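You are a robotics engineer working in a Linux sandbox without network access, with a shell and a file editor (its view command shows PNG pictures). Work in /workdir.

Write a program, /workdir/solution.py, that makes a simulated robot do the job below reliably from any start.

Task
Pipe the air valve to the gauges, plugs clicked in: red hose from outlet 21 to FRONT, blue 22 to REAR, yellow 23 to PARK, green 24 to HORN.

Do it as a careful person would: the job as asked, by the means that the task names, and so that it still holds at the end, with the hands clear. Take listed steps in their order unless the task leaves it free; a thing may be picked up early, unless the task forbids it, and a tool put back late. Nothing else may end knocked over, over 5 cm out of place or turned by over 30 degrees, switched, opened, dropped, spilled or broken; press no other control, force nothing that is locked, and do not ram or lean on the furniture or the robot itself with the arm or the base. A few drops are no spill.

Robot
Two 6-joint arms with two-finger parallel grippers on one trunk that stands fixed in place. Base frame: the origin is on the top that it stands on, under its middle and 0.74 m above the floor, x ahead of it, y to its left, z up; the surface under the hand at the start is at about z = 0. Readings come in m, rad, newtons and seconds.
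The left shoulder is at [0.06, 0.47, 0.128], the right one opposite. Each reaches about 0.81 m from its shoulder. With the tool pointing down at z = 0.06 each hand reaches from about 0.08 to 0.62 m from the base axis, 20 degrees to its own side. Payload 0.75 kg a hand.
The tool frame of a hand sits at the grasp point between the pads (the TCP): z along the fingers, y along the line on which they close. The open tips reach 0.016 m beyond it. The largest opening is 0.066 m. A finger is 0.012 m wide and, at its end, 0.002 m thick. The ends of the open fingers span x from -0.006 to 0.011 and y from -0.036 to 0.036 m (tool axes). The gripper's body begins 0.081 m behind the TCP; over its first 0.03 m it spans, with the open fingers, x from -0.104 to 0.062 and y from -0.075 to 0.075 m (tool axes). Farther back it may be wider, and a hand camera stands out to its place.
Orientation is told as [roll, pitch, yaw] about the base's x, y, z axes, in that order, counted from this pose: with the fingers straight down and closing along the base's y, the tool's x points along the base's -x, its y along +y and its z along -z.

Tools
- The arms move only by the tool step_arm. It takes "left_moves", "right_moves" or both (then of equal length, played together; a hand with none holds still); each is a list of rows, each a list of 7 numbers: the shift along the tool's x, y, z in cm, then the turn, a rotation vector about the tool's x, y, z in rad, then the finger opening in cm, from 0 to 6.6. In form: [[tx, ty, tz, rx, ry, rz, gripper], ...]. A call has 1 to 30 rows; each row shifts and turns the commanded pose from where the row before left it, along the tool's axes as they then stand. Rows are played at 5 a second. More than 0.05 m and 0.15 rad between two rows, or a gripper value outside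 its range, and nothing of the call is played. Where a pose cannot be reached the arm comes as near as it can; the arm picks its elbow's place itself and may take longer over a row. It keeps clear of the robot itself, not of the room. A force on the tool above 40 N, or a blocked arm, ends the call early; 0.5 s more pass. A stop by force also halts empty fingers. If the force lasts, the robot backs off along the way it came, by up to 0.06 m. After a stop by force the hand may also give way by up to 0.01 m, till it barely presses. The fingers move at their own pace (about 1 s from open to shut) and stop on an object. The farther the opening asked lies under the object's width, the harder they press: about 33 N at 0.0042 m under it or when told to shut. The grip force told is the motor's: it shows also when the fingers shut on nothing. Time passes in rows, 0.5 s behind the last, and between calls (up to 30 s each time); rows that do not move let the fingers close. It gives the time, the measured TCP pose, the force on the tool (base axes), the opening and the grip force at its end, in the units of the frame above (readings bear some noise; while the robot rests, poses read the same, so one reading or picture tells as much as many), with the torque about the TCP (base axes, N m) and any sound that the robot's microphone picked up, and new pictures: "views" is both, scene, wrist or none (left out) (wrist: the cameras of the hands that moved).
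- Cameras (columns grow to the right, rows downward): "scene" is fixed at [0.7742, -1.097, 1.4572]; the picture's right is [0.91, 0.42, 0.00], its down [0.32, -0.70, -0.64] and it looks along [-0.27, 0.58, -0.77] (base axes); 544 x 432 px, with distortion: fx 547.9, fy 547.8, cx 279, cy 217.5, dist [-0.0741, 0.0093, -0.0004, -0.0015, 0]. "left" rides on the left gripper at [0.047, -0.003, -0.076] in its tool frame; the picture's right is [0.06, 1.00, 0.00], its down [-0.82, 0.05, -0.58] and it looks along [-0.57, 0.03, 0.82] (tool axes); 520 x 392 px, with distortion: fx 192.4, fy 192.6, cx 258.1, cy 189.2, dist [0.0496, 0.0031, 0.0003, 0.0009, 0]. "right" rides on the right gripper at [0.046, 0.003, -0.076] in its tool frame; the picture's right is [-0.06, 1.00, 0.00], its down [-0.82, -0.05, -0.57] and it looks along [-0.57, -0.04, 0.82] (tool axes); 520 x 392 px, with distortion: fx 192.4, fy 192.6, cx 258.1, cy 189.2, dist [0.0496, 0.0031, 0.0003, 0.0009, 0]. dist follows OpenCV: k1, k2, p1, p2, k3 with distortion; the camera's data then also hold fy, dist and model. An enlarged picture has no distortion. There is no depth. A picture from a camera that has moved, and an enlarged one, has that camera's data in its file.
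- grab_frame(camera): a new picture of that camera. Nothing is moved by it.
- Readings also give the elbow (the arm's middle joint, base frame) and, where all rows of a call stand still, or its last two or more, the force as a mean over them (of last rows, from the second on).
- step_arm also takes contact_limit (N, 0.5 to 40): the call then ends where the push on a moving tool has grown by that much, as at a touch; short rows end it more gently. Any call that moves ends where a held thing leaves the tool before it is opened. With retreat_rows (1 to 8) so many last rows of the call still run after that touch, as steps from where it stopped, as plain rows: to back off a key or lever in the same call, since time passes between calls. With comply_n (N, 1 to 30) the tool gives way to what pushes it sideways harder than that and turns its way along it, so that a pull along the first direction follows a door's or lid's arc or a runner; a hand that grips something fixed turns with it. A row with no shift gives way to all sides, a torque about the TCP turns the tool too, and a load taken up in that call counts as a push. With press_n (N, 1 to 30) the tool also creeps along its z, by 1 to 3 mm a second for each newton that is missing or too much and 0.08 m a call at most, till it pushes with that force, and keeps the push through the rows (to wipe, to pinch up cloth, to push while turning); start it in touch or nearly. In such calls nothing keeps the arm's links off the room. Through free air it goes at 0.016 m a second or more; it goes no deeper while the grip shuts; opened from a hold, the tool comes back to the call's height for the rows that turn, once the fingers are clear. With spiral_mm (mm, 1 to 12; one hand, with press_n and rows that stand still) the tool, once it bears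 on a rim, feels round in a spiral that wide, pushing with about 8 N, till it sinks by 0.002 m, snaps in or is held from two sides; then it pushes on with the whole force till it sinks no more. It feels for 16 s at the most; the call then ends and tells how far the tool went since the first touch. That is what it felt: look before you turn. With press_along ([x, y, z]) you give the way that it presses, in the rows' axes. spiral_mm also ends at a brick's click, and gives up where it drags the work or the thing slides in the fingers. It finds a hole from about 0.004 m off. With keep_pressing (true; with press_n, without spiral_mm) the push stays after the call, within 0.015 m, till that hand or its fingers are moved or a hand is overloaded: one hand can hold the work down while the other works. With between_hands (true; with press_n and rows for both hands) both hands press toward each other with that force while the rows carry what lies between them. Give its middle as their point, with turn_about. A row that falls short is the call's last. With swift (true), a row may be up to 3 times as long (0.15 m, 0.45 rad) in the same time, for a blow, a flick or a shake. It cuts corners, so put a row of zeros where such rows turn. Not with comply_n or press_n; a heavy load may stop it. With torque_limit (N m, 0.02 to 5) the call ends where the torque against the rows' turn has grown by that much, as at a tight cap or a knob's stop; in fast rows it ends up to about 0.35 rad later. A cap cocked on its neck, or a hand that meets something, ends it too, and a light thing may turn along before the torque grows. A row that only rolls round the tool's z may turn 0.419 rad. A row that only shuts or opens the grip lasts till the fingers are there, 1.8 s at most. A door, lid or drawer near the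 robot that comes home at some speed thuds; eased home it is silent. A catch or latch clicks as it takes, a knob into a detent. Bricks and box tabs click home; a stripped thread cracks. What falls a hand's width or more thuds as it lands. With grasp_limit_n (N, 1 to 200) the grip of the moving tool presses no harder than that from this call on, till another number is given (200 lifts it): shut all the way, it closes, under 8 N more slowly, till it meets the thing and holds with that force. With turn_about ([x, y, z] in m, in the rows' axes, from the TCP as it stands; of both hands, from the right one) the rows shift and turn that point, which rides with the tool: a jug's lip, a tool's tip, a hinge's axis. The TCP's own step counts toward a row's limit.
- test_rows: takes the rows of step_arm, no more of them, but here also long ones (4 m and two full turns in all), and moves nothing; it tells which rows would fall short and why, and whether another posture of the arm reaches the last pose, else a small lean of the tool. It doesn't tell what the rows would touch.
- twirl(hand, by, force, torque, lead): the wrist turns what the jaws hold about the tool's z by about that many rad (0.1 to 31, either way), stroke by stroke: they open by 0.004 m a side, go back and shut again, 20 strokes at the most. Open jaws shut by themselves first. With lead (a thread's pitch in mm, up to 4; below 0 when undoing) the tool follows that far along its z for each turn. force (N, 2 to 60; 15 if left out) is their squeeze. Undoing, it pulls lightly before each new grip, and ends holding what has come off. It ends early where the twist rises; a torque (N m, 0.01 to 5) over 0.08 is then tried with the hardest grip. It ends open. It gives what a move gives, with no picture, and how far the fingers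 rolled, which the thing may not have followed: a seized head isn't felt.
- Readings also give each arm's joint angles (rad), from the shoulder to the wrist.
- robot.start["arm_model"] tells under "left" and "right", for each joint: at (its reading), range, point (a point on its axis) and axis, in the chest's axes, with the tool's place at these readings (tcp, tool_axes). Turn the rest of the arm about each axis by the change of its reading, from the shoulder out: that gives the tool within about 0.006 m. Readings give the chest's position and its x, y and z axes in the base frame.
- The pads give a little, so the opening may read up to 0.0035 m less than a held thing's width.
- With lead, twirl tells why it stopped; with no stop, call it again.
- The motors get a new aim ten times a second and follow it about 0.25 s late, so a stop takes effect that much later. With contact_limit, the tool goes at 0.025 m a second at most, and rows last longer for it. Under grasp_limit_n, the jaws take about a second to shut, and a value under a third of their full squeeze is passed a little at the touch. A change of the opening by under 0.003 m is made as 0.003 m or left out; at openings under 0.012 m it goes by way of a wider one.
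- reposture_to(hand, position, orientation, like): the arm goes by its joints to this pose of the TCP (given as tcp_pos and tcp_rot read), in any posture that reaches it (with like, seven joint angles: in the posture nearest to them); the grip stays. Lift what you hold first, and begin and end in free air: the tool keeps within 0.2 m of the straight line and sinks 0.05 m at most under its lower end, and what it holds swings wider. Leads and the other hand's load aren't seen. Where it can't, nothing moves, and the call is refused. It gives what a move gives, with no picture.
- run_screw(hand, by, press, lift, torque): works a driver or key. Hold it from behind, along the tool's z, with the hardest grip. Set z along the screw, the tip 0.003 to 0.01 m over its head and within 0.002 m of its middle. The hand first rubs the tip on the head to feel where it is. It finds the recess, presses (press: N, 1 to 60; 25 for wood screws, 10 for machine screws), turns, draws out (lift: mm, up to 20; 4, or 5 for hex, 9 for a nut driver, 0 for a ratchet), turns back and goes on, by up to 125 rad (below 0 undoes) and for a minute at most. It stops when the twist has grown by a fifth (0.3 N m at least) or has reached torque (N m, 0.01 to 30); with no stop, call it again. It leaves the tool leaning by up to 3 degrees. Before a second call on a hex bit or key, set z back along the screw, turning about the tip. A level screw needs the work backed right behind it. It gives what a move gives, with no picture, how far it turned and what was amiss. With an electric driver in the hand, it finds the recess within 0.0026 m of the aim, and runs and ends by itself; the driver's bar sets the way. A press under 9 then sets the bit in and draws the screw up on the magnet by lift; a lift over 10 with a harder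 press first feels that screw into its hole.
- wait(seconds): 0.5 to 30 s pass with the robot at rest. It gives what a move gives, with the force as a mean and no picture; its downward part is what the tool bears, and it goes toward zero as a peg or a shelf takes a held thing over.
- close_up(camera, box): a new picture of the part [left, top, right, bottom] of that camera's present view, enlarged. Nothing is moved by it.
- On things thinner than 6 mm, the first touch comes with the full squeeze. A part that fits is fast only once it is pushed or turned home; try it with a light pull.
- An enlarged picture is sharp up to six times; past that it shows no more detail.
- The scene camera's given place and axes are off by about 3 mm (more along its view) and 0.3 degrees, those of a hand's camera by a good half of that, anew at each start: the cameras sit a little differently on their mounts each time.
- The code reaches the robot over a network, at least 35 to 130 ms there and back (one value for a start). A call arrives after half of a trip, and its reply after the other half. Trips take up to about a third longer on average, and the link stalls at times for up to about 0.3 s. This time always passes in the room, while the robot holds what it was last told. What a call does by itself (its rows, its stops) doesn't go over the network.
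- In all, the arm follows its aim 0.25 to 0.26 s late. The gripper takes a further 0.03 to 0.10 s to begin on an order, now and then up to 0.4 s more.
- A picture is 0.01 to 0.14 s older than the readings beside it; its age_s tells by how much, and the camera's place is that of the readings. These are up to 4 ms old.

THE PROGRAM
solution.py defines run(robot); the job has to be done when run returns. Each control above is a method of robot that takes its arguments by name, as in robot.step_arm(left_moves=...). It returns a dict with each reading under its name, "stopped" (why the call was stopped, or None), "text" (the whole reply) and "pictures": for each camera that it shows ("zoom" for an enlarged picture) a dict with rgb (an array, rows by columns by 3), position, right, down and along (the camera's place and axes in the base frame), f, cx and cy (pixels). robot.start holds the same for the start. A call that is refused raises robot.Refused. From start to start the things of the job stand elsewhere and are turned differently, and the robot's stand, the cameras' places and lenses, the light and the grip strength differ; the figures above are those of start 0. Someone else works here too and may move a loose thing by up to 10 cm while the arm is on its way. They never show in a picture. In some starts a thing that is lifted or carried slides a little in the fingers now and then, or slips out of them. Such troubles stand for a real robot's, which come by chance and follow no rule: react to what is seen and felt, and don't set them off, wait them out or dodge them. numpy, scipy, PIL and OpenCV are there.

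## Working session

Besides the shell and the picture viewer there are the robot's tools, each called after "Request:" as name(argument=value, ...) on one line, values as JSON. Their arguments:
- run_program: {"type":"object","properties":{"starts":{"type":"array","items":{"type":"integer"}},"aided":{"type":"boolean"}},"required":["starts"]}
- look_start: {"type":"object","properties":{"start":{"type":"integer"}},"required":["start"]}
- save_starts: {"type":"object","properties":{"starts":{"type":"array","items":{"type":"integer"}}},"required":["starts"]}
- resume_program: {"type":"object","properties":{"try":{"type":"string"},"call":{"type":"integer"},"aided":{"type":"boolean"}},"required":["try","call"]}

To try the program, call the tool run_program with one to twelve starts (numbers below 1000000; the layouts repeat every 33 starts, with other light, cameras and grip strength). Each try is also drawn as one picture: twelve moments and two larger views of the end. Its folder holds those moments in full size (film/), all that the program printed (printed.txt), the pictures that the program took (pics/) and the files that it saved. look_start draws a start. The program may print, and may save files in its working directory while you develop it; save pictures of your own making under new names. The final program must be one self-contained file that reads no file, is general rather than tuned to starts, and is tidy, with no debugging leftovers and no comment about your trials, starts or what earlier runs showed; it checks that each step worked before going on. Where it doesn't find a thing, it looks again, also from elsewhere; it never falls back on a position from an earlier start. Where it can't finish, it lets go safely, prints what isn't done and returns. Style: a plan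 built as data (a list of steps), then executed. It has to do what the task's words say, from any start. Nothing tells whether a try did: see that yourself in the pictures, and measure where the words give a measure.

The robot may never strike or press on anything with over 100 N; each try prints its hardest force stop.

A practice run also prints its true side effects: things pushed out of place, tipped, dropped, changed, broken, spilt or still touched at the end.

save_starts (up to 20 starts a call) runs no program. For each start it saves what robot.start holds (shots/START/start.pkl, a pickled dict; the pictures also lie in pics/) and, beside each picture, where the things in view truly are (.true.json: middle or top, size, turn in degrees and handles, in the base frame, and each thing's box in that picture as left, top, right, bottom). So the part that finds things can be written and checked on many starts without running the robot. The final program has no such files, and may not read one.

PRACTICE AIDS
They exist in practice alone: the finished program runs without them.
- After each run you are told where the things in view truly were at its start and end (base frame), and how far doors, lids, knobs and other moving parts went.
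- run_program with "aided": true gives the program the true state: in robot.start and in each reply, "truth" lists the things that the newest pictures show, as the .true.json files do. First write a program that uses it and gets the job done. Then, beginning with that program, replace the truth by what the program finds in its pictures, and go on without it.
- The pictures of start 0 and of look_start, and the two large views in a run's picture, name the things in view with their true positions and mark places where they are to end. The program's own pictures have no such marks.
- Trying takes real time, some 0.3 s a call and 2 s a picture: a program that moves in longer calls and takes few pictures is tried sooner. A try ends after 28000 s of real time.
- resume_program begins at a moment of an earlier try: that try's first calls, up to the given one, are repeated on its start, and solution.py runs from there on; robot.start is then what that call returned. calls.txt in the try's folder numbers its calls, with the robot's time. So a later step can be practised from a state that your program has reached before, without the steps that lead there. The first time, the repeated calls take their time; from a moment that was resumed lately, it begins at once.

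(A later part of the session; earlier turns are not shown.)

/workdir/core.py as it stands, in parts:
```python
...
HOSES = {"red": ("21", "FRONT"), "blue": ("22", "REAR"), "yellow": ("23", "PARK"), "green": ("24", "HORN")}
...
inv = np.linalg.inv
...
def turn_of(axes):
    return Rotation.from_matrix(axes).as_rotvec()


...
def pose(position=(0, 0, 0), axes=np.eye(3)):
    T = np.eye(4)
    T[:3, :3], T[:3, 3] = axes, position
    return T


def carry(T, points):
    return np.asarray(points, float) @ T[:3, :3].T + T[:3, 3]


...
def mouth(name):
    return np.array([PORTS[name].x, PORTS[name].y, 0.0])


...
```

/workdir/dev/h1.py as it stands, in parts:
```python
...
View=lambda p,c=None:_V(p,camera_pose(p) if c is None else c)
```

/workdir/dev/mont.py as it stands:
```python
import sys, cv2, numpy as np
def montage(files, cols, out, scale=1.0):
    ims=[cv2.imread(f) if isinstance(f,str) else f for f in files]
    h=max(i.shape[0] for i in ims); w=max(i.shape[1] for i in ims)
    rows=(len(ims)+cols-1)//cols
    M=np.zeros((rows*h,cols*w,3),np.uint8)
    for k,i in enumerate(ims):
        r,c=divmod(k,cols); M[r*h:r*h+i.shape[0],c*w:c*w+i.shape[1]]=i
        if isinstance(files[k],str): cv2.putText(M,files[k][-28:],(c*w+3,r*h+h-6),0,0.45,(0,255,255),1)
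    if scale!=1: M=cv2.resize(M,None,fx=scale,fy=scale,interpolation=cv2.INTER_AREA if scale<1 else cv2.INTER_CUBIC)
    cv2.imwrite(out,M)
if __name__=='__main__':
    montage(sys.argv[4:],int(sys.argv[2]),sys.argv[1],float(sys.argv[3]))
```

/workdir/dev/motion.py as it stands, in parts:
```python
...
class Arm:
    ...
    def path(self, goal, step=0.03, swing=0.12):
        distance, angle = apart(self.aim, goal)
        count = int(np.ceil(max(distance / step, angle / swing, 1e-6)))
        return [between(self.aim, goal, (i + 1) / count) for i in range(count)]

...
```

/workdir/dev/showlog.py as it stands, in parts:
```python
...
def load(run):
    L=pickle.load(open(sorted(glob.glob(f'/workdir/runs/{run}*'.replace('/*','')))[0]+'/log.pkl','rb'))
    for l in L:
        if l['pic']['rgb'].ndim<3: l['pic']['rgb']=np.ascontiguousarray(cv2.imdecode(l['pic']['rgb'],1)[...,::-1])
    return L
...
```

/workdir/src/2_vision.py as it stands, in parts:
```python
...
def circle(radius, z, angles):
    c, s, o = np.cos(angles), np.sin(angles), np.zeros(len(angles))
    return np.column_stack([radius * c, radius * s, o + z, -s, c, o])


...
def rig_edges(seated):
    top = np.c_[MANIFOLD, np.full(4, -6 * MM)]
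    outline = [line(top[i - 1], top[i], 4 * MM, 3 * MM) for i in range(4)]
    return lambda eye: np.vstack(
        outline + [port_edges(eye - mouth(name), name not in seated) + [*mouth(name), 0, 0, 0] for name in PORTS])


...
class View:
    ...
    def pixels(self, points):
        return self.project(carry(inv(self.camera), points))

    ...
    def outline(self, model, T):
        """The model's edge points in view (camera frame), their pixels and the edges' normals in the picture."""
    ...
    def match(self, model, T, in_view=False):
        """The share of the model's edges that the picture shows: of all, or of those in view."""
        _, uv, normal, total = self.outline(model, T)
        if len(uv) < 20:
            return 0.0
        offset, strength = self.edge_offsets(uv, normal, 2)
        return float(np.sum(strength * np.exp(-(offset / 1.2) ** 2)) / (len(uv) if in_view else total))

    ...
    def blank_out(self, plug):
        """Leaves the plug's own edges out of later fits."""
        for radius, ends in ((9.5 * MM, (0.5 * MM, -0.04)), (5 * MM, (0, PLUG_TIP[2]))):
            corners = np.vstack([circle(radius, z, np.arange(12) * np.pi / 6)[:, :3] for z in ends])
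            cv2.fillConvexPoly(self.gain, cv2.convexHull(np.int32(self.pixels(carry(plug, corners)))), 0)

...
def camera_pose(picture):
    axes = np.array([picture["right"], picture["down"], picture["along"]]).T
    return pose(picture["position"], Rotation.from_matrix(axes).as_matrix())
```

```bash
cd /workdir && sed -n 330,640p src/4_job.py
```

```text
        return all(find_grasp(arm, pose(shift) @ plug, lean, self.rig, self.seated, most) is not None for shift in shifts)

    def handy(self, arm, plug, spare):
        """Whether the plug lies nose outward and its hand can take it as the port needs, with room to spare."""
        return plug[1, 2] * SIDES[arm.side] > 0.6 and lies_flat(plug) and self.can_grip(arm, plug, GRIP_LEAN, 10, spare)

    def any_lean(self, name):
        """A lean of the hand at which it can grip that plug at all; None if there is none."""
        return next((lean * DEG for most, lean in product((10, 30), (15, 0, -15, -30, 30))
                     if self.can_grip(self.arm_of(name), self.plugs[name], lean * DEG, most, 0.005)), None)

    def pick_up(self, colour, names):
        """Takes the hose by its plugs and bends it into an arch. What lies awkwardly is put right first."""
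        for _ in range(6):
            if self.holding():
                return
            self.find(colour, names)
            handy = [name for name, plug in self.plugs.items()
                     if self.fumbles[name] < 2 and self.handy(self.arm_of(name), plug, 0.008)]
            movable = sorted((name for name in self.plugs if name not in handy and self.any_lean(name) is not None),
                             key=self.fumbles.__getitem__)
            straight = len(self.plugs) == 2 and apart(*self.plugs.values())[0] > 0.8 * HOSE_SPAN
            if len(handy) == len(names):
                for name in names:
                    self.take(colour, name)
                for arm in self.holding():
                    arm.route = bend(arm, self.rig, arm.at)
                return self.move({arm: arm.route[1:] for arm in self.holding()}, step=0.025)
            if movable and (not handy or straight and self.fumbles[movable[0]] < 3):
                self.take(colour, movable[0], self.any_lean(movable[0]))
                self.shift(self.arm_of(movable[0]))
            elif handy:
                self.take(colour, handy[0])
                self.catch(self.arm_of(handy[0]))
            else:
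                break
        raise Trouble(f"a {colour} plug is out of reach")

    def shift(self, arm):
        """Draws the plug in hand outward to a handy place."""
        outward = SIDES[arm.side]
        x, y, _ = carry(inv(self.rig) @ arm.at @ arm.held, PLUG_MIDDLE)
        x = x if 0.12 < x < 0.24 else self.lane
        far = 0.10 if len(self.seated) % 2 else np.clip(outward * y + 0.02, 0.22, 0.36)
        places = [self.rig @ lying(x, outward * y, (0, outward)) for y in np.arange(far, 0.40, 0.01)]
        down = next((place for place in places if self.handy(arm, place, 0.022)), places[-1]) @ inv(arm.held)
        height = 0.03 if lies_flat(arm.at @ arm.held) and apart(arm.at, down)[1] < 45 * DEG else 0.10
        self.move({arm: [arm.lifted(height), pose(height * UP) @ down, pose(0.03 * UP) @ down]}, step=0.015)
        self.put_down(arm, down)

    def way_from_lane(self, arm, span):
        """The waypoints by which the plug in hand would have come from a hose lying along the lane."""
        middle = np.clip(-carry(self.rig, [self.lane, 0, 0])[1], -0.11, 0.11)
        place = lying(self.lane, middle + SIDES[arm.side] * span / 2, (0, SIDES[arm.side]))
        return bend(arm, self.rig, self.rig @ place @ inv(arm.held))

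    def hoist(self, arm, x):
        """Lifts the hose by the plug in hand and stands its loose plug on the board, leaning away from the other hand."""
        *sweep, top = hoisted(arm, self.rig, x)
        down = pose(-0.035 * UP) @ top
        drawn = pose(0.17 * SIDES[arm.side] * self.rig[:3, 1] - 0.012 * UP) @ down
        arm.route = self.way_from_lane(arm, HOSE_SPAN) + [drawn]
        self.move({arm: [arm.lifted(np.clip(0.2 - arm.at[2, 3], 0, 0.15)), *sweep, top]}, step=0.015)
        # Lowered slowly, the plug scrapes on the board till its swing has died down.
        self.play({arm: leg(arm.side, top, down, 40) + leg(arm.side, down, drawn, 16) + [drawn] * 4})

    def catch(self, arm):
        """Takes the loose end of the hose in hand with the other hand and makes an arch of it, or lays it out straight."""
        colour, name = next((colour, name) for colour, names in HOSES.items() for name in names
                            if arm.target in names and name != arm.target)
        other, x = self.arm_of(name), CATCH_X
        for _ in range(4):
            self.go_home()
            self.hoist(arm, x)
            y = SIDES[other.side] * (inv(self.rig) @ arm.at)[1, 3] + TRAIL
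            plug = self.spot(other, colour, (CATCH_X, y, 0.23, 44, STANDING_HEIGHT), [arm.at @ arm.held])
            error = -0.015 if plug is None else carry(inv(self.rig) @ plug, PLUG_MIDDLE)[0] - CATCH_X
            if plug is not None and error > -0.04 and self.can_grip(other, plug, GRIP_LEAN, 10, 0.005):
                self.plugs[name] = plug
                self.take(colour, name)
                other.route = self.way_from_lane(other, HOSE_SPAN) + [other.lifted(0.06)]
                self.move({hand: hand.route[:-3:-1] for hand in (arm, other)}, step=0.02)
                arm.route, other.route = arm.route[:-1], other.route[:-1]
                return
            x = np.clip(x - error, 0.12, 0.21)
        self.go_home()
        y = (inv(self.rig) @ arm.at)[1, 3] + SIDES[arm.side] * (HOSE_SPAN - TRAIL)
        down = self.rig @ lying(CATCH_X, y, (0, SIDES[arm.side])) @ inv(arm.held)
        self.move({arm: [pose(0.03 * UP) @ down]}, step=0.015)
        self.put_down(arm, down)

    def put_down(self, arm, down):
        self.move({arm: [pose(-0.006 * UP) @ down]}, step=0.004)
        arm.forget_plug()
        self.set_fingers(arm, GRIP_OPENING)
        self.move({arm: [arm.lifted(0.06)]})
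        arm.opening = OPEN

    def bring(self):
        """Carries the arch over the other hoses to its ports."""
        for arm in self.holding():
            name, heading = arm.target, heading_at(arm, self.rig, arm.target)
            if arm.side == "right":
                over = [((0.12, -0.13, 0.23), -np.pi / 2), (stand_off(name, heading, 0.23), heading)]
            else:
                over = [((0.11, 0.13, 0.17), 80 * DEG), ((0.08, min(PORTS[name].y + 0.05, 0.18), 0.17), 75 * DEG)]
            arm.route += [nose_down(arm, self.rig, *waypoint) for waypoint in over + [(stand_off(name, heading), heading)]]
        self.move({arm: arm.route[IN_FRONT:] for arm in self.holding()}, step=0.025)

    # ---- after a mishap

    def retreat(self):
        """Takes the hands back the way they came till they are in front of the rig, and opens the empty ones."""
        for arm in self.arms.values():
            if arm.snapped:
                self.let_go(arm.target)
            elif arm.held is not None and arm.port is not None:
                self.withdraw(arm)
        on_way = [arm for arm in self.arms.values() if len(arm.route) > 1]
        if on_way:
            passed = max(1, min(np.argmin([apart(arm.at, T)[0] for T in arm.route]) for arm in on_way))
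            last = min(passed, IN_FRONT)
            self.move({arm: [pose(max(0, arm.route[passed][2, 3] - arm.at[2, 3]) * UP) @ arm.aim]
                       + arm.route[passed:last - 1:-1] for arm in on_way}, step=0.025)
            for arm in on_way:
                arm.route, arm.port = arm.route[:last + 1], None
        for arm in self.arms.values():
            if arm.held is None:
                self.set_fingers(arm, max(arm.opening, GRIP_OPENING))
                self.move({arm: [arm.lifted(np.clip(0.2 - arm.at[2, 3], 0, 0.06))]})
                arm.opening = OPEN
                arm.forget_plug()
            elif arm not in on_way:
                self.put_down(arm, arm.route[0])

    def rescue(self):
        """Gets hold of an end that was lost over the rig; otherwise lays the hose down for a fresh start."""
        holding = self.holding()
        if len(holding) == 1 and len(holding[0].route) > IN_FRONT and len(self.seated) % 2 == 0:
            self.catch(holding[0])
        else:
            self.lay_down()

    def lay_down(self):
        """Unbends the hose and lays down what the hands hold."""
        self.go_home()
        for arm in self.holding():
            if len(self.seated) % 2 and len(arm.route) > IN_FRONT:  # the other end is in its port
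                arm.route[:IN_FRONT] = self.way_from_lane(arm, 0.24)
        if self.holding():
            self.move({arm: arm.route[:0:-1] for arm in self.holding()}, step=0.025)
        for arm in self.holding():
            arm.route = arm.route[:1]
        for arm in self.holding():
            self.put_down(arm, arm.route[0])
        self.go_home()

    # ---- plugging in

    def over_port(self, arm, height, back=0.0):
        return nose_down(arm, arm.port, about_z(arm.heading) @ [back, 0, height], arm.heading)

    def bearing_on(self, arm, force, tilt=(0, 0, 0)):
        """The pose to command for the plug to push on the port with this force, tilted about its tip."""
        goal = nose_down(arm, arm.port @ pose(min(arm.tip()[2], 0) * UP, turn(tilt)), (0, 0, 0), arm.heading)
        return loaded(arm.side, goal, carry(arm.held, PLUG_TIP), -force * arm.port[:3, 2])

    def feel(self, arm, force, radius):
        """Slides the nose round on the port in a spiral."""
        aim = self.bearing_on(arm, force)
        self.play({arm: leg(arm.side, arm.aim, aim, max(3, rows_needed(arm.side, arm.aim, aim, 0.01))) + swirl(aim, radius)})

    def rock(self, arm, force, angle):
        """Rocks the plug a little about its tip while pushing, which walks it in without jamming."""
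        path = []
        for row in range(19):
            fade = min(1, (18 - row) / 5)
            tilt = about_z(row * np.pi / 6) @ [angle * DEG * min(fade, (row + 1) / 2), 0, 0]
            shake = about_z(-row * np.pi / 3.5) @ [0.003 * fade, 0, 0]
            path.append(pose(shake) @ self.bearing_on(arm, force, tilt))
        self.play({arm: leg(arm.side, arm.aim, path[0], rows_needed(arm.side, arm.aim, path[0], 0.01)) + path[1:]})

    def approach(self, arm, name):
        """Finds the port, from another place if need be, and brings the nose just above it."""
        self.sight_held(arm)
        if (grip_on_plug(GRIP_LEAN) @ arm.held)[2, 2] < np.cos(18 * DEG):
            raise Trouble(f"the plug has turned in the {arm.side} hand")
        arm.heading = heading_at(arm, self.rig, name)
        for height, back in ((0.05, 0.06), (0.035, 0.065), (0.06, 0.08), (0.045, 0.045)):
            arm.port = self.rig @ pose(mouth(name))
            self.move({arm: [self.over_port(arm, height, back)]}, step=0.015)
            if self.sight_rig(arm, name):
                self.move({arm: [self.over_port(arm, 0.018)]}, step=0.015)
                if self.sight_port(arm, 0.018):
                    self.settle(arm, self.over_port(arm, 0.007), 0.002)
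                    self.sight_held(arm)
                    if self.sight_port(arm, 0.006):
                        return
        self.surveyed = False
        raise Trouble(f"port {name} is not seen")

    def enter(self, name):
        """Feels the plug's nose into the port's mouth."""
        arm = self.arm_of(name)
        for _ in range(4):
            self.approach(arm, name)
            seen = arm.port
            for radius, force in ((0.008, 8), (0.010, 11), (0.012, 14)):
                arm.port = seen
                self.feel(arm, 5, radius)
                if np.linalg.norm(arm.tip()[:2]) > 0.007:
                    break
                arm.port = seen @ pose([*arm.tip()[:2], 0])
                self.rock(arm, force, 4)
                if arm.tip()[2] < -0.0055:
                    self.sight_held(arm)
                    arm.port = seen @ pose([*carry(inv(seen) @ arm.at @ arm.held, PLUG_TIP)[:2], 0])
                    return
            self.withdraw(arm)
        raise Trouble(f"the plug does not go into port {name}")

    def withdraw(self, arm):
        if arm.tip()[2] < 0.004:
            self.feel(arm, -4, 0.004)
            self.move({arm: [self.over_port(arm, 0.025)]}, step=0.004)

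    def push(self, arm, pushes):
        """Pushes harder and harder till the plug clicks or slides in the fingers, then tries it with a light pull."""
        for force, angle in pushes:
            if not arm.snapped and arm.tip()[2] > -0.018:
                self.rock(arm, force, angle)
        depth = arm.tip()[2]
        self.feel(arm, -4 if arm.snapped else 0, 0.003)
        arm.snapped &= bool(arm.tip()[2] < depth + 0.003)

    def grip_ferrule(self, arm):
        """Shifts the grip up to the ferrule, where the fingers bear on the plug's shoulder and cannot slide."""
        self.set_fingers(arm, 2.6)
        self.sight_held(arm)
        plug = arm.at @ arm.held
        self.settle(arm, plug @ pose(-0.018 * UP) @ grip_on_plug(GRIP_LEAN) @ inv(arm.skew), 0.0015)
        arm.held = inv(arm.at) @ plug
        self.set_fingers(arm, 0)

    def click(self, name):
        arm = self.arm_of(name)
        self.push(arm, BODY_PUSHES)
        if not arm.snapped:
            self.grip_ferrule(arm)
            self.push(arm, SHOULDER_PUSHES)

    def let_go(self, name):
        arm = self.arm_of(name)
        self.seated.add(name)
        if arm.snapped:
            self.clicked.add(name)
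        self.move({arm: [arm.at]}, step=0.008)
        heights = (0.012, 0.072, 0.23) if arm.side == "right" else (0.012, 0.072)
        back = [pose(arm.port[:3, :3] @ about_z(arm.heading) @ [0.04, 0, height]) @ arm.at for height in heights]
        arm.forget_plug()
        self.set_fingers(arm, 2.6)
        self.move({arm: back + [self.home(arm)]})
        arm.opening = OPEN


# ---------------------------------------------------------------- the plan

MISHAPS = 12
RECOVERY = [("retreat",), ("rescue",)]
GIVING_UP = [("retreat",), ("lay_down",)]


def plan(job):
    """The steps that are left, as (action, arguments...)."""
    steps = [] if job.surveyed else [("lay_down",), ("survey",)]
    for colour, ports in HOSES.items():
        names = [name for name in ports if name not in job.seated]
        if names:
            steps += [("pick_up", colour, names), ("bring",)]
            steps += [("enter", name) for name in names]
            steps += [(action, name) for name in names for action in ("click", "let_go")]
    return steps + [("inspect",)]


def execute(job, steps):
    """Tells whether all the steps worked."""
    try:
        for action, *arguments in steps:
            getattr(job, action)(*arguments)
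    except (Trouble, job.robot.Refused):
        return False
    return True


def run(robot):
    job = Job(robot)
    done = execute(job, plan(job))
    for _ in range(MISHAPS):
        done = done or execute(job, RECOVERY) and execute(job, plan(job))
    for _ in range(3):
        done = done or execute(job, GIVING_UP)
    for colour, names in HOSES.items():
        for name in names:
            if name not in job.clicked:
                print(f"Not done: the {colour} hose is not clicked into {name}.")
```

```bash
cd /workdir && cat dev/harness.py dev/pi.py dev/st.sh dev/tr.sh build.sh; ls; ls dev; python dev/pi.py 4 0.9 "045_start108:246:261" "045_start110:76:89"
```

```text
# ================= trial harness (not part of the final program)
import pickle as _pk, time as _time, traceback as _tb
np.set_printoptions(precision=1, suppress=True, linewidth=200)
_LOG, _TXT, _S = [], [], dict(t=0, step='', calls=0)
def _p(*a): _TXT.append(f"{_S['t']:.0f} " + ' '.join(map(str, a)))
def _wrap(cls, name, after=None, before=None):
    f = getattr(cls, name)
    def g(*a, **k):
        if before: before(*a, **k)
        r = f(*a, **k)
        if after: after(r, *a, **k)
        return r
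    setattr(cls, name, g)
_STATE = {}
_KEYS = ('aim', 'opening', 'mount', 'route', 'held', 'port', 'heading', 'target', 'snapped', 'skew')
def _snap():
    job = _S.get('job')
    if job is not None:
        _STATE[_S['calls']] = dict(arms={a.side: {k: __import__('copy').copy(getattr(a, k)) for k in _KEYS} for a in job.arms.values()}, seated=set(job.seated), plugs=dict(job.plugs), rig=job.rig, lane=job.lane, step=_S['step'], port=_S.get('port'))
def _restore(robot):
    job = Job(robot); st = _S['resume']; _S['job'] = job
    for side, d in st['arms'].items():
        for k, v in d.items():
            if v is not None or k != 'aim': setattr(job.arms[side], k, v)
    job.seated = set(st['seated']); job.plugs = dict(st['plugs']); job.rig = st['rig']; job.lane = st.get('lane', 0.147); job.clicked = set(job.seated); job.surveyed = True
    return job
class _Robot:
    def __init__(s, r):
        s.r, s.start, s.Refused = r, dict(r.start), r.Refused
        if _S.get('resume'): s.start['pictures'] = _S['resume']['pictures']
    def close_up(s, **k):
        r = s.r.close_up(**k); p = r['pictures']['zoom']; _S['truth'] = r.get('truth')
        _LOG.append(dict(cam=k['camera'], pic=dict(p, rgb=cv2.imencode('.jpg', p['rgb'][..., ::-1], [1, 97])[1]), tag=_S['step'], fits=[], t=_S['t']))
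        _S['calls'] += 1
        return r
    def step_arm(s, **k):
        r = s.r.step_arm(**k); _S['t'] = r['time_s']; _S['calls'] += 1; _snap()
        ex = [l for l in r['text'].split('\n') if not l.startswith(('left_', 'right_', 'chest', 'time_s', 'left joints', 'right joints', 'stopped in', 'stops so far'))]
        if ex or (r['stopped'] and 'as was asked' not in r['stopped']): _p('  !! call', _S['calls'], (r['stopped'] or '')[:150], ex)
        return r
def _loc(r, v, model, guess, pivot, reach, *a, **k):
    T, q = r; kind = 'plug' if model is plug_edges else 'port' if model is port_edges else 'rig'
    if q > 0: _LOG[-1]['fits'].append((kind, T, q, v.outline(model, T)[1], guess, np.array(pivot), reach))
    _p(f'    pic {len(_LOG)-1} {kind} q {q:.2f} d', (carry(T, pivot) - carry(guess, pivot)) * 1000, 'rot', np.degrees(turn_of(T[:3, :3] @ guess[:3, :3].T)))
_wrap(View, 'locate', _loc)
def _true(arm):
    P = [t for t in _S.get('truth') or [] if t['name'].endswith('plug')]
    if not P: return []
    t = min(P, key=lambda t: np.linalg.norm(t['centre'] - carry(arm.at @ arm.held, [0, 0, -0.0107])))
    return ['TRUE z', t['centre'][2], 'tilt', t.get('tilt')]
def _sp(ok, job, arm, name):
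    if not ok: return _p('  sight', name, 'FAILED')
    _p(f'  sight {name} tip', arm.tip() * 1000, 'axis', np.degrees((inv(arm.port) @ arm.at @ arm.held)[:2, 2]), 'skew', np.degrees(turn_of(arm.skew[:3, :3])))
_wrap(Job, 'sight_port', _sp)
_wrap(Job, 'sight_rig', _sp)
_wrap(Job, 'sight_held', lambda r, job, arm: _p('  held', arm.held[:3, 3] * 1000, np.degrees(np.arctan2(*arm.held[[0, 2], 2])).round(1), 'off', (inv(arm.held)[:3, 3] - grip_on_plug(GRIP_LEAN)[:3, 3]) * 1000, 'w', arm.width, *_true(arm)))
_wrap(Job, 'find', lambda r, job, c, names: _p('  found', {n: ((inv(job.rig) @ p)[:3, 3] * 1000, (inv(job.rig) @ p)[:3, 2]) for n, p in job.plugs.items()}))
_wrap(View, 'match', lambda r, v, model, T, **k: _p(f'    in view {r:.2f}') if k else None)
for _n in ('feel', 'rock'):
    _wrap(Job, _n, lambda r, job, arm, f, *a, _n=_n: _p(f'  {_n} {f}', *a, 'tip', arm.tip() * 1000, 'F', arm.force, 'w', arm.width, 'call', _S['calls']))
_wrap(Job, 'settle', lambda r, job, arm, goal, tol: _p('  settled', (arm.at[:3, 3] - goal[:3, 3]) * 1000, round(np.degrees(apart(arm.at, goal)[1]), 1)))
_wrap(Job, 'take', lambda r, job, c, name, *a: (lambda arm: _p(f'  gripped {arm.side} z', arm.at[2, 3].round(4), 'F', arm.force))(job.arm_of(name)))
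_wrap(Job, 'grip_ferrule', lambda r, job, arm: _p('  FERRULE w', arm.width))
def _mv(r, job, routes, *a, **k):
    for arm, route in routes.items():
        bad = [i for i, T in enumerate(route) if not reaches(arm.side, T)]
        _p(f'    moved {arm.side}', (arm.at[:3, 3] - route[-1][:3, 3]) * 1000, *(['UNREACH', bad, inverse(arm.side, route[bad[0]]).round(2).tolist()] if bad else []))
_wrap(Job, 'move', _mv)
def _step(name):
    def before(job, *a):
        _S['step'] = name + ' ' + ' '.join(getattr(x, 'side', None) or str(x) for x in a); _S['job'] = job; _snap(); _p('STEP', _S['step'], 'call', _S['calls'])
    return before
for _n in ('survey', 'find', 'pick_up', 'shift', 'catch', 'take', 'bring', 'enter', 'click', 'let_go', 'retreat', 'lay_down', 'inspect'):
    if hasattr(Job, _n): _wrap(Job, _n, before=_step(_n))
_ti = Trouble.__init__
def _trouble(self, *a):
    _ti(self, *a); _p('TROUBLE', *a); print(f"{_S['t']:.0f}s [{_S['step']}]", *a)
Trouble.__init__ = _trouble
_run = run
def run(robot):
    R = _Robot(robot); t0 = _time.time()
    try: _run(R)
    except Exception as e:
        _p(_tb.format_exc()); print('EXC', repr(e)[:200])
    finally:
        job = _S.get('job')
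        if job is not None:
            print('seated', len(job.seated), 'real', round(_time.time() - t0))
            if job.rig is not None:
                sc = R.start['pictures']['scene']; c = carry(inv(camera_pose(sc)), job.rig[:3, 3] + [0.04, 0, 0.06]); c = c[:2] / c[2] * sc['f'] + [sc['cx'], sc['cy']]
                x, y = np.clip(c - [90, 71], 0, [544 - 180, 432 - 143]); _S['step'] = 'end'
                R.close_up(camera='scene', box=[int(x), int(y), int(x) + 180, int(y) + 143])
        _pk.dump(_LOG, open('log.pkl', 'wb')); _STATE['pictures'] = {c: {k: (np.zeros(v.shape[:2] + (0,), np.uint8) if k == 'rgb' else v) for k, v in p.items()} for c, p in R.start['pictures'].items()}; _pk.dump(_STATE, open('state.pkl', 'wb')); open('trace.txt', 'w').write('\n'.join(_TXT))
# pi.py cols scale RUN:t0:t1[:filter] ... -> montage of pictures in time ranges
import sys; sys.path.insert(0,'/workdir/dev')
from showlog import *
ims=[]
for a in sys.argv[3:]:
    run,t0,t1,*f=a.split(':');L=load(run+'/')
    for i,l in enumerate(L):
        if float(t0)<=l['t']<=float(t1) and (not f or eval(f[0])):
            if l['fits']: l['fits']=[max(l['fits'],key=lambda f:f[2])] if l['tag'].startswith('find') else l['fits']
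            ims.append(render(l,f"{run.split('start')[1]}/{i} {l['t']:.0f}s"))
print(len(ims));montage(ims[:40],int(sys.argv[1]),'/workdir/view/a.png',float(sys.argv[2]))
#!/bin/sh
# st.sh RUN t0 t1 : steps, found plugs, troubles only
awk -v a=$2 -v b=$3 '$1+0>=a && $1+0<=b' /workdir/runs/$1/trace.txt | grep "STEP \(take\|shift\|catch\|bring\)\|found\|TROUBLE\|thud" | sed -E "s/array//g; s/[()]//g; s/([0-9]{2})\.[0-9]?/\1/g; s/ +/ /g; s/(\.[0-9]{2})[0-9]+/\1/g; s/ call [0-9]+//" | cut -c1-150
#!/bin/sh
# tr.sh RUN t0 t1 [grep -v pattern]
awk -v a=$2 -v b=$3 '$1+0>=a && $1+0<=b' /workdir/runs/$1*/trace.txt | grep -v "${4:-zzzz}" | cut -c1-190
#!/bin/sh
cd /workdir; cat src/1_head.py src/2_vision.py src/3_arms.py src/4_job.py > core.py
if [ "$1" = final ]; then cp core.py solution.py; else cat core.py dev/harness.py $1 > solution.py; fi
python -c "import ast;ast.parse(open('/workdir/solution.py').read())"
build.sh
core.py
dev
pics
runs
shots
solution.py
src
start0
view
a1.py
ba.py
ba2.py
base.py
c1.py
c10.py
c11.py
c12.py
c13.py
c14.py
c15.py
c16.py
c17.py
c2.py
c3.py
c4.py
c5.py
c6.py
c7.py
c8.py
c9.py
coarse.py
dims.py
draw.py
e1.py
e2.py
e3.py
e4.py
e5.py
e6.py
e7.py
e8.py
ed.py
h1.py
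harness.py
inj.py
kin.py
mk019.py
mont.py
motion.py
pi.py
resume.py
s1.py
s10.py
s11.py
s12.py
s2.py
s3.py
s4.py
s5.py
s6.py
s7.py
s8.py
s9.py
seats.py
showlog.py
slips.py
st.sh
t1.py
t2.py
t3.py
t4.py
tr.sh
vis.py
x1.py
x10.py
x11.py
x2.py
x3.py
x4.py
x5.py
x6.py
x7.py
x8.py
x9.py
8
```

View /workdir/view/a.png

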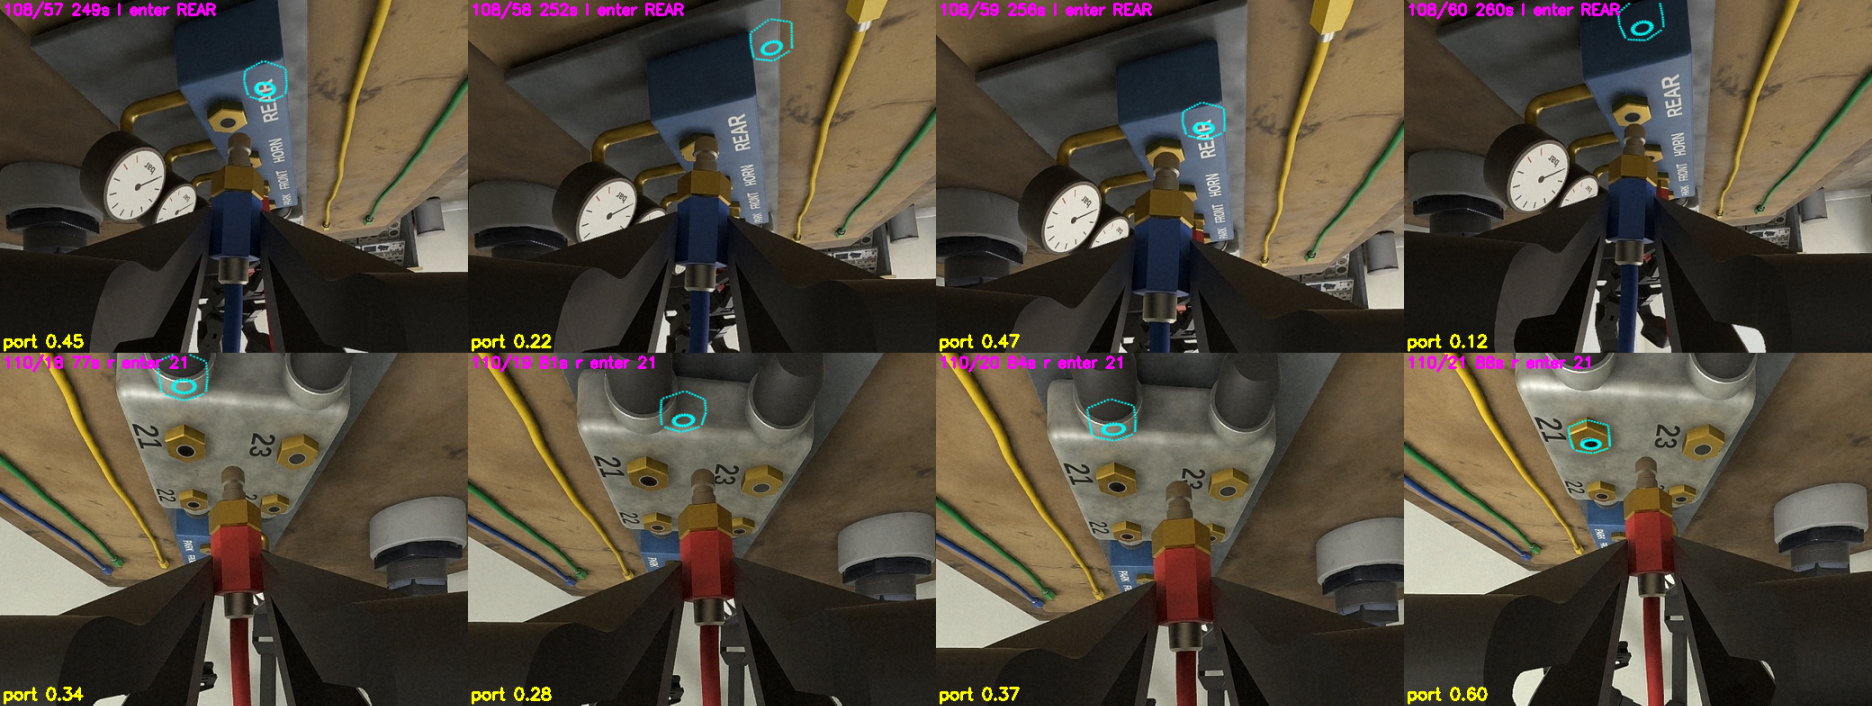

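```bash
cd /workdir && cat dev/showlog.py dev/h1.py dev/ed.py; dev/tr.sh 045_start108 235 262 moved; dev/tr.sh 045_start110 70 90 moved
```

```text
import sys,pickle,glob; sys.path.insert(0,'/workdir/dev')
from mont import *
def load(run):
    L=pickle.load(open(sorted(glob.glob(f'/workdir/runs/{run}*'.replace('/*','')))[0]+'/log.pkl','rb'))
    for l in L:
        if l['pic']['rgb'].ndim<3: l['pic']['rgb']=np.ascontiguousarray(cv2.imdecode(l['pic']['rgb'],1)[...,::-1])
    return L
def render(l,label,fit=True):
    im=np.ascontiguousarray(l['pic']['rgb'][...,::-1])
    for n,f in enumerate(l.get("fits",[])[-1:]):
        if fit:
            for p in f[3]: cv2.circle(im,tuple(int(x*16) for x in p),9,(0,255,0) if f[0]=='plug' else (255,255,0),-1,cv2.LINE_AA,4)
        cv2.putText(im,f'{f[0]} {f[2]:.2f}',(3+110*n,385),0,0.6,(0,255,255),2)
    cv2.putText(im,f"{label} {l['cam'][0]} {l['tag']}",(3,16),0,0.55,(255,0,255),2)
    return im
if __name__=='__main__':
    # usage: showlog.py cols scale RUN:idx RUN:idx ...
    ims=[]
    for a in sys.argv[3:]:
        run,idx=a.split(':');L=load(run);idx=range(len(L)) if idx=='all' else eval(idx)
        for i in ([idx] if isinstance(idx,int) else idx):
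            if i<len(L): ims.append(render(L[i],f'{run[-3:]}/{i%len(L)}'))
    montage(ims,int(sys.argv[1]),'/workdir/view/a.png',float(sys.argv[2]))
import sys,pickle,json,time; sys.path.insert(0,'/workdir/dev')
exec(''.join(open(f'/workdir/src/{n}.py').read() for n in ('1_head','2_vision','3_arms','4_job')))
np.set_printoptions(precision=2,suppress=True,linewidth=180)
def truth(s):
    T=json.load(open(f'/workdir/shots/{s}/pics/000_scene.true.json'))['things']
    r=[x for x in T if x['name'].endswith('rig')][0]
    return pose([*r['centre'][:2],0.059],about_z(np.radians(r['yaw']-90))),T
def undist(p):
    K=np.array([[p['f'],0,p['cx']],[0,p['fy'],p['cy']],[0,0,1]]);K2=K.copy();K2[1,1]=p['f']
    return dict(p,rgb=cv2.undistort(p['rgb'],K,np.array(p['dist']),None,K2))
if __name__=='__main__':
    for name,port in PORTS.items():
        for h,out in ((0,0),(0.06,0.05),(0.24,0.05)):
            Q=[]
            for s in range(33):
                W,_=truth(s);R=W[:3,:3]@tool_axes(port.heading,GRIP_LEAN-np.pi/2)
                p=carry(W,mouth(name)+about_z(port.heading)@[out,0,h-0.012])
                Q.append(inverse(port.side,placed(R,np.array([0.026,0,0.031]),p)))
            print(name,h,np.min(Q,0),np.max(Q,0))
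    for s in range(33):
        st=pickle.load(open(f'/workdir/shots/{s}/start.pkl','rb'));W,_=truth(s);o=[]
        for side in SIDES:
            t=time.time();v=View(undist(st['pictures'][side]));M=v.manifold()
            o.append(None if M is None else np.r_[(carry(M,[.03,.1,0])-carry(W,[.03,.1,0]))[:2]*1000,np.degrees(turn_of((M@inv(W))[:3,:3])[2])].round())
        print(s,o,round(time.time()-t,2),end=' | ' if s%2==0 else '\n')
_V=View
View=lambda p,c=None:_V(p,camera_pose(p) if c is None else c)
def sub(path,a,b,n=1):
    s=open(path).read(); assert s.count(a)>=1,(path,a[:60]); open(path,'w').write(s.replace(a,b) if n==0 else s.replace(a,b,n))
def between(path,a,b,new):
    s=open(path).read(); i=s.index(a); j=s.index(b,i); open(path,'w').write(s[:i]+new+s[j:])
V,A,J,H=('/workdir/src/'+n+'.py' for n in ('2_vision','3_arms','4_job','1_head'))
235   settled [-0.3  0.1  0.2] 0.4
235     pic 50 plug q 0.70 d [-0.3 -0.1 -0.2] rot [ 0.2 -0.3  0.2]
235     pic 51 plug q 0.63 d [ 0.2  0.1 -0. ] rot [-0.1  0.2 -0. ]
235   held [18.4 -2.9 22.7] 52.5 off [-1.1 -1.2 -2.3] w 0.0154
235     pic 52 port q 0.83 d [-0.3 -0.2 -0. ] rot [ 0. -0. -0.]
235   sight 0.006 tip [-0.4  0.5  6.9] axis [-0.2  0.2] skew [ 2.2 -3.3 -3.8]
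241   feel 5 0.008 tip [-1.3 -1.  -3.6] F [ 0.7 -0.9  0.5] w 0.0154 call 117
245   rock 8 4 tip [-1.1 -1.  -6.7] F [-0.1  0.3  3.9] w 0.0154 call 118
245     pic 53 plug q 0.65 d [-0.2  0.2 -0. ] rot [ 2.7 -4.8 -1.3]
245     pic 54 plug q 0.63 d [ 0.2  0.1 -0.1] rot [-0.1  0.3 -0.1]
245   held [16.9 -2.7 24.2] 47.3 off [-1.2 -1.8 -2.8] w 0.0154
245 STEP enter REAR call 120
245     pic 55 plug q 0.68 d [ 0.4  0.  -0.2] rot [ 3.8 -0.3  0. ]
245     pic 56 plug q 0.61 d [0.1 0.3 0.1] rot [-0.2 -0.  -0.1]
245   held [17.8  0.1 20. ] 52.9 off [ 0.2 -2.8  0. ] w 0.0154
249     pic 57 rig q 0.28 d [16.9  8.   1.9] rot [0.3 0.2 4.8]
249     pic 57 rig q 0.29 d [-0.3  2.4  1.8] rot [ 0.9 -5.3 -0. ]
249     pic 57 rig q 0.29 d [0.  0.6 0.5] rot [ 0. -0. -0.]
249     pic 57 port q 0.45 d [-0.3 -5.5 -3.8] rot [-0.  0.  0.]
249     in view 0.29
249   sight REAR FAILED
252     pic 58 rig q 0.21 d [30.9 24.4 -7.4] rot [ 6.7 -2.9  7. ]
252     pic 58 rig q 0.27 d [  5.1  -3.8 -10.8] rot [0.4 5.1 2.4]
252     pic 58 rig q 0.23 d [  0.  -15.1 -15.2] rot [ 0.2 -0.   0. ]
252     pic 58 port q 0.22 d [-0.5 -2.  -5. ] rot [-0.  0. -0.]
252     in view 0.23
252   sight REAR FAILED
256     pic 59 rig q 0.27 d [18.1  9.4  4.5] rot [ 0.3 -1.1  4.3]
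256     pic 59 rig q 0.29 d [ 0.1 -2.6  1.8] rot [1.3 0.  1. ]
256     pic 59 rig q 0.29 d [-0.   0.4  0.2] rot [-0. -0.  0.]
256     pic 59 port q 0.47 d [-0.4  1.4 -2.5] rot [-0.  0.  0.]
256     in view 0.29
256   sight REAR FAILED
260     pic 60 rig q 0.25 d [  5.8   1.1 -34.5] rot [6.9 2.8 5.8]
260     pic 60 rig q 0.28 d [-0.6  2.9 -0.2] rot [6.9 3.7 1.4]
260     pic 60 rig q 0.29 d [-0.2  1.1  0.7] rot [ 0. -0.  0.]
260     pic 60 port q 0.12 d [-3.1  7.7  8.8] rot [ 0. -0. -0.]
260     in view 0.30
260   sight REAR FAILED
260 TROUBLE port REAR is not seen
260 STEP retreat  call 130
70 STEP bring  call 34
75 STEP enter 21 call 35
75     pic 16 plug q 0.71 d [ 0.3  0.1 -0.3] rot [-4.1 -0.2  1.6]
75     pic 17 plug q 0.64 d [ 0.  -0.2 -0.1] rot [0.2 0.  0. ]
75   held [22.8  0.3 21.3] 55.2 off [ 0.2 -3.5 -4.6] w 0.0151
77     pic 18 rig q 0.25 d [ 12.1 -28.8  -3.4] rot [-5.4 -1.1 -6.6]
77     pic 18 rig q 0.32 d [4.4 3.8 0.8] rot [-6.  -3.6  1.4]
77     pic 18 rig q 0.34 d [2.8 1.2 0.5] rot [-0.1  0.   0.1]
77     pic 18 port q 0.34 d [ 4.5 -4.7  4.2] rot [ 0. -0.  0.]
77     in view 0.35
77   sight 21 FAILED
81     pic 19 rig q 0.29 d [ 12.7 -13.9 -11.7] rot [-3.8 -3.  -7.7]
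81     pic 19 rig q 0.39 d [ 0.7 -1.5  2. ] rot [-4.3 -2.   0.2]
81     pic 19 rig q 0.39 d [-0.  -0.1  0.1] rot [-0.  0.  0.]
81     pic 19 port q 0.28 d [-3.7 -0.9  0.6] rot [ 0.  0. -0.]
81     in view 0.39
81   sight 21 FAILED
84     pic 20 rig q 0.30 d [ 23.6 -33.    7.5] rot [-4.1 -3.9 -3.7]
84     pic 20 rig q 0.36 d [-0.4 -2.1  1. ] rot [-6.5 -2.7 -2.5]
84     pic 20 rig q 0.37 d [-0.  -0.8  0.7] rot [-0.  -0.   0.1]
84     pic 20 port q 0.37 d [ 2.8  7.7 -5.3] rot [ 0. -0. -0.]
84     in view 0.37
84   sight 21 FAILED
88     pic 21 rig q 0.22 d [ 14.8 -23.9  13.6] rot [-2.  -1.3 -4.2]
88     pic 21 rig q 0.33 d [7.2 0.9 7.2] rot [-4.5 -3.2  0.8]
88     pic 21 rig q 0.35 d [-0.2 -9.   9. ] rot [ 0.3 -0.  -0.2]
88     pic 21 port q 0.60 d [  4.5  31.2 -18.7] rot [0. 0. 0.]
88     in view 0.35
88   sight 21 FAILED
88 TROUBLE port 21 is not seen
88 STEP retreat  call 45
```

```bash
cd /workdir && cat > dev/d1.py <<'EOF'
# dataset of sight_rig pictures
from h1 import *
from showlog import load
import glob,os
D=[]
order=[n for c in HOSES.values() for n in c]
for d in sorted(glob.glob('/workdir/runs/0[3-9]*start*')):
    r=os.path.basename(d)
    if int(r[:3])<31 or not os.path.exists(d+'/log.pkl'): continue
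    L=pickle.load(open(d+'/log.pkl','rb'))
    for i,l in enumerate(L):
        if l['tag'].startswith('enter') and l['fits'] and l['fits'][0][0]=='rig' and len(l['fits'][0])>4:
            name=l['tag'].split()[1]
            j=max((k for k in range(i) if L[k]['cam']==l['cam'] and L[k]['fits'] and L[k]['fits'][-1][0]=='plug'),default=None)
            if j is None: continue
            k=order.index(name); seated=set(order[:k-k%2])
            held=camera_pose(l['pic'])@inv(camera_pose(L[j]['pic']))@L[j]['fits'][-1][1]
            f=l['fits'];rigs=[x for x in f if x[0]=='rig']
            D.append(dict(id=f'{r}/{i}',pic=l['pic'],name=name,seated=seated,held=held,guess=f[0][4],rig=rigs[-1][1],q=rigs[-1][2],port=f[-1][1],pq=f[-1][2] if f[-1][0]=='port' else 0))
pickle.dump(D,open('/tmp/rigs.pkl','wb'))
print(len(D))
q=np.array([d['pq'] for d in D]);print(np.percentile(q,[5,10,25,50]))
for d in D:
    d['off']=carry(d['rig'],mouth(d['name']))-carry(d['guess'],mouth(d['name']));d['rot']=np.degrees(turn_of(d['rig'][:3,:3]@d['guess'][:3,:3].T))
G=[d for d in D if d['pq']>0.6]
print(len(G),'off',np.percentile([np.linalg.norm(d['off'])*1000 for d in G],[50,90,99,100]),'rot',np.percentile([np.linalg.norm(d['rot']) for d in G],[50,90,99,100]))
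print([ (d['id'],d['name']) for d in D if d['pq']<0.5 and d['q']<0.4])
EOF
cd dev && python d1.py
```

```text
438
[0. 0. 0. 0.]
136 off [12.16 24.69 29.93 31.26] rot [ 3.11  6.6  13.22 14.11]
[('031_start10/26', '21'), ('031_start10/27', '21'), ('031_start10/30', '21'), ('031_start10/35', 'FRONT'), ('031_start10/36', 'FRONT'), ('031_start10/39', 'FRONT'), ('031_start10/64', '22'), ('031_start10/65', '22'), ('031_start10/66', '22'), ('031_start10/69', '22'), ('031_start10/75', 'REAR'), ('031_start10/78', 'REAR'), ('031_start10/108', 'PARK'), ('031_start10/139', '24'), ('031_start10/142', '24'), ('031_start10/151', 'HORN'), ('031_start13/27', '21'), ('031_start13/30', '21'), ('031_start13/35', 'FRONT'), ('031_start13/36', 'FRONT'), ('031_start13/39', 'FRONT'), ('031_start13/64', '22'), ('031_start13/65', '22'), ('031_start13/66', '22'), ('031_start13/69', '22'), ('031_start13/75', 'REAR'), ('031_start13/78', 'REAR'), ('031_start13/139', 'HORN'), ('031_start14/36', '21'), ('031_start14/38', '21'), ('031_start14/41', '21'), ('031_start14/46', 'FRONT'), ('031_start14/47', 'FRONT'), ('031_start14/50', 'FRONT'), ('031_start14/75', '22'), ('031_start14/76', '22'), ('031_start14/79', '22'), ('031_start14/84', 'REAR'), ('031_start14/85', 'REAR'), ('031_start14/88', 'REAR'), ('031_start2/18', '21'), ('031_start2/19', '21'), ('031_start2/22', '21'), ('031_start2/27', 'FRONT'), ('031_start2/28', 'FRONT'), ('031_start2/31', 'FRONT'), ('031_start2/48', '22'), ('031_start2/49', '22'), ('031_start2/52', '22'), ('031_start2/57', 'REAR'), ('031_start2/58', 'REAR'), ('031_start2/61', 'REAR'), ('031_start2/132', 'PARK'), ('031_start2/162', 'HORN'), ('031_start5/19', '21'), ('031_start5/22', '21'), ('031_start5/27', 'FRONT'), ('031_start5/28', 'FRONT'), ('031_start5/31', 'FRONT'), ('031_start5/48',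 '22'), ('031_start5/49', '22'), ('031_start5/52', '22'), ('031_start5/57', 'REAR'), ('031_start5/58', 'REAR'), ('031_start5/61', 'REAR'), ('031_start7/18', '21'), ('031_start7/19', '21'), ('031_start7/20', '21'), ('031_start7/21', '21'), ('031_start7/40', '21'), ('031_start7/41', '21'), ('031_start7/42', '21'), ('031_start7/43', '21'), ('031_start7/70', '21'), ('031_start7/71', '21'), ('031_start7/72', '21'), ('031_start7/73', '21'), ('031_start7/92', '21'), ('031_start7/93', '21'), ('031_start7/96', '21'), ('031_start7/101', 'FRONT'), ('031_start7/103', 'FRONT'), ('031_start7/104', 'FRONT'), ('031_start7/106', 'FRONT'), ('031_start8/31', '21'), ('031_start8/34', '21'), ('031_start8/39', 'FRONT'), ('031_start8/40', 'FRONT'), ('031_start8/43', 'FRONT'), ('031_start8/72', '22'), ('031_start8/73', '22'), ('031_start8/76', '22'), ('031_start8/82', 'REAR'), ('031_start8/85', 'REAR'), ('031_start8/115', 'PARK'), ('031_start8/145', 'HORN'), ('036_start14/131', '21'), ('036_start14/134', '21'), ('036_start14/139', 'FRONT'), ('036_start14/140', 'FRONT'), ('036_start14/143', 'FRONT'), ('036_start14/189', '22'), ('036_start14/190', '22'), ('036_start14/193', '22'), ('036_start14/251', '22'), ('036_start14/252', '22'), ('036_start14/255', '22'), ('036_start14/260', 'REAR'), ('036_start14/261', 'REAR'), ('036_start14/264', 'REAR'), ('036_start19/18', '21'), ('036_start19/19', '21'), ('036_start19/22', '21'), ('036_start19/28', 'FRONT'), ('036_start19/31', 'FRONT'), ('036_start19/77', '22'), ('036_start19/80', '22'), ('036_start19/85', 'REAR'), ('036_start19/86', 'REAR'), ('036_start19/89', 'REAR'), ('036_start2/127', '21'), ('036_start2/128', '21'), ('036_start2/131', '21'), ('036_start2/136', 'FRONT'), ('036_start2/137', 'FRONT'), ('036_start2/140', 'FRONT'), ('036_start2/200', '22'),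 ('036_start2/201', '22'), ('036_start2/204', '22'), ('036_start2/209', 'REAR'), ('036_start2/213', 'REAR'), ('036_start2/370', 'HORN'), ('036_start24/65', '21'), ('036_start24/66', '21'), ('036_start24/69', '21'), ('036_start24/74', 'FRONT'), ('036_start24/75', 'FRONT'), ('036_start24/78', 'FRONT'), ('036_start7/18', '21'), ('036_start7/19', '21'), ('036_start7/22', '21'), ('036_start7/28', 'FRONT'), ('036_start7/29', 'FRONT'), ('036_start7/30', 'FRONT'), ('036_start7/31', 'FRONT'), ('036_start7/33', 'FRONT'), ('036_start7/53', '21'), ('036_start7/54', '21'), ('036_start7/57', '21'), ('036_start7/63', 'FRONT'), ('036_start7/65', 'FRONT'), ('036_start7/66', 'FRONT'), ('036_start7/67', 'FRONT'), ('036_start7/70', 'FRONT'), ('036_start7/219', '21'), ('036_start7/220', '21'), ('036_start7/223', '21'), ('036_start7/229', 'FRONT'), ('036_start7/231', 'FRONT'), ('036_start7/232', 'FRONT'), ('036_start7/233', 'FRONT'), ('036_start7/253', '21'), ('036_start7/254', '21'), ('036_start7/257', '21'), ('036_start7/264', 'FRONT'), ('036_start7/265', 'FRONT'), ('040_start7/161', 'HORN'), ('040_start7/166', 'HORN'), ('042_start27/218', '22'), ('042_start27/219', '22'), ('042_start27/220', '22'), ('042_start27/221', '22'), ('042_start4/148', '22'), ('042_start4/149', '22'), ('042_start4/150', '22'), ('042_start4/151', '22'), ('044_start27/112', '22'), ('045_start108/57', 'REAR'), ('045_start108/58', 'REAR'), ('045_start108/59', 'REAR'), ('045_start108/60', 'REAR'), ('045_start108/90', 'REAR'), ('045_start108/91', 'REAR'), ('045_start108/97', 'REAR'), ('045_start108/188', '24'), ('045_start108/189', '24'), ('045_start108/190', '24'), ('045_start108/191', '24'), ('045_start108/219', 'HORN'), ('045_start108/221', 'HORN'), ('045_start108/222', 'HORN'), ('045_start108/250', 'HORN'), ('045_start108/251',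 'HORN'), ('045_start108/252', 'HORN'), ('045_start110/18', '21'), ('045_start110/19', '21'), ('045_start110/20', '21'), ('045_start110/40', '21'), ('045_start110/84', 'REAR'), ('045_start110/149', '24')]
```

```bash
cd /workdir/dev && sed -i "s/if l\['tag'\].startswith('enter') and l\['fits'\] and l\['fits'\]\[0\]\[0\]=='rig' and len(l\['fits'\]\[0\])>4:/if l['tag'].startswith('enter') and l['fits'] and l['fits'][0][0]=='rig' and len(l['fits'][0])>6 and l['fits'][0][6]>=0.03:/; s/^print(\[ (d.*/print(Counter(d['id'].split('\/')[0] for d in D))/" d1.py && python d1.py && cat > d2.py <<'EOF'
from h1 import *
from mont import *
D=pickle.load(open('/tmp/rigs.pkl','rb'))
def mk(d):
    p=dict(d['pic']);p['rgb']=np.ascontiguousarray(cv2.imdecode(p['rgb'],1)[...,::-1])
    v=View(p);v.blank_out(d['held']);v.raw=p['rgb'];return v
def score(v,d,rig):
    port,m=v.port(rig@pose(mouth(d['name'])),0.004)
    return v.match(rig_edges(d['seated']),rig,in_view=True),m
def show(items,cols=5,scale=0.7):
    ims=[]
    for d,rig,txt in items:
        v=mk(d);im=np.ascontiguousarray(v.raw[...,::-1])
        for p in v.outline(rig_edges(d['seated']),rig)[1]: cv2.circle(im,tuple(int(x*16) for x in p),12,(255,255,0),-1,cv2.LINE_AA,4)
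        g=v.pixels(carry(d['guess'],mouth(d['name'])));cv2.drawMarker(im,tuple(int(x) for x in g),(0,0,255),0,20,2)
        cv2.putText(im,f"{d['id'][:3]}_{d['id'].split('start')[1]} {d['name']} {txt}",(3,385),0,0.7,(0,255,255),2);ims.append(im)
    montage(ims,cols,'/workdir/view/a.png',scale)
if __name__=='__main__':
    B=[d for d in D if d['pq']<0.55 and int(d['id'][:3])>=40]
    print(len(B))
    show([(d,d['rig'],f"{d['q']:.2f} {d['pq']:.2f}") for d in B][:40],6,0.6)
EOF
python d2.py
```

```text
288
[0.   0.   0.   0.54]
136 off [12.16 24.69 29.93 31.26] rot [ 3.11  6.6  13.22 14.11]
Counter({'045_start108': 34, '045_start110': 20, '036_start7': 19, '031_start7': 17, '040_start7': 14, '040_start14': 12, '031_start10': 10, '031_start13': 10, '036_start2': 9, '045_start100': 9, '031_start2': 8, '031_start8': 8, '040_start24': 8, '045_start105': 8, '045_start111': 8, '045_start114': 8, '045_start115': 8, '044_start27': 7, '031_start5': 6, '036_start19': 6, '042_start27': 6, '042_start4': 6, '044_start4': 6, '031_start14': 5, '036_start14': 5, '040_start27': 5, '042_start19': 5, '044_start19': 5, '045_start102': 4, '040_start2': 3, '042_start10': 3, '036_start24': 2, '037_start5': 2, '040_start19': 2})
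40
```

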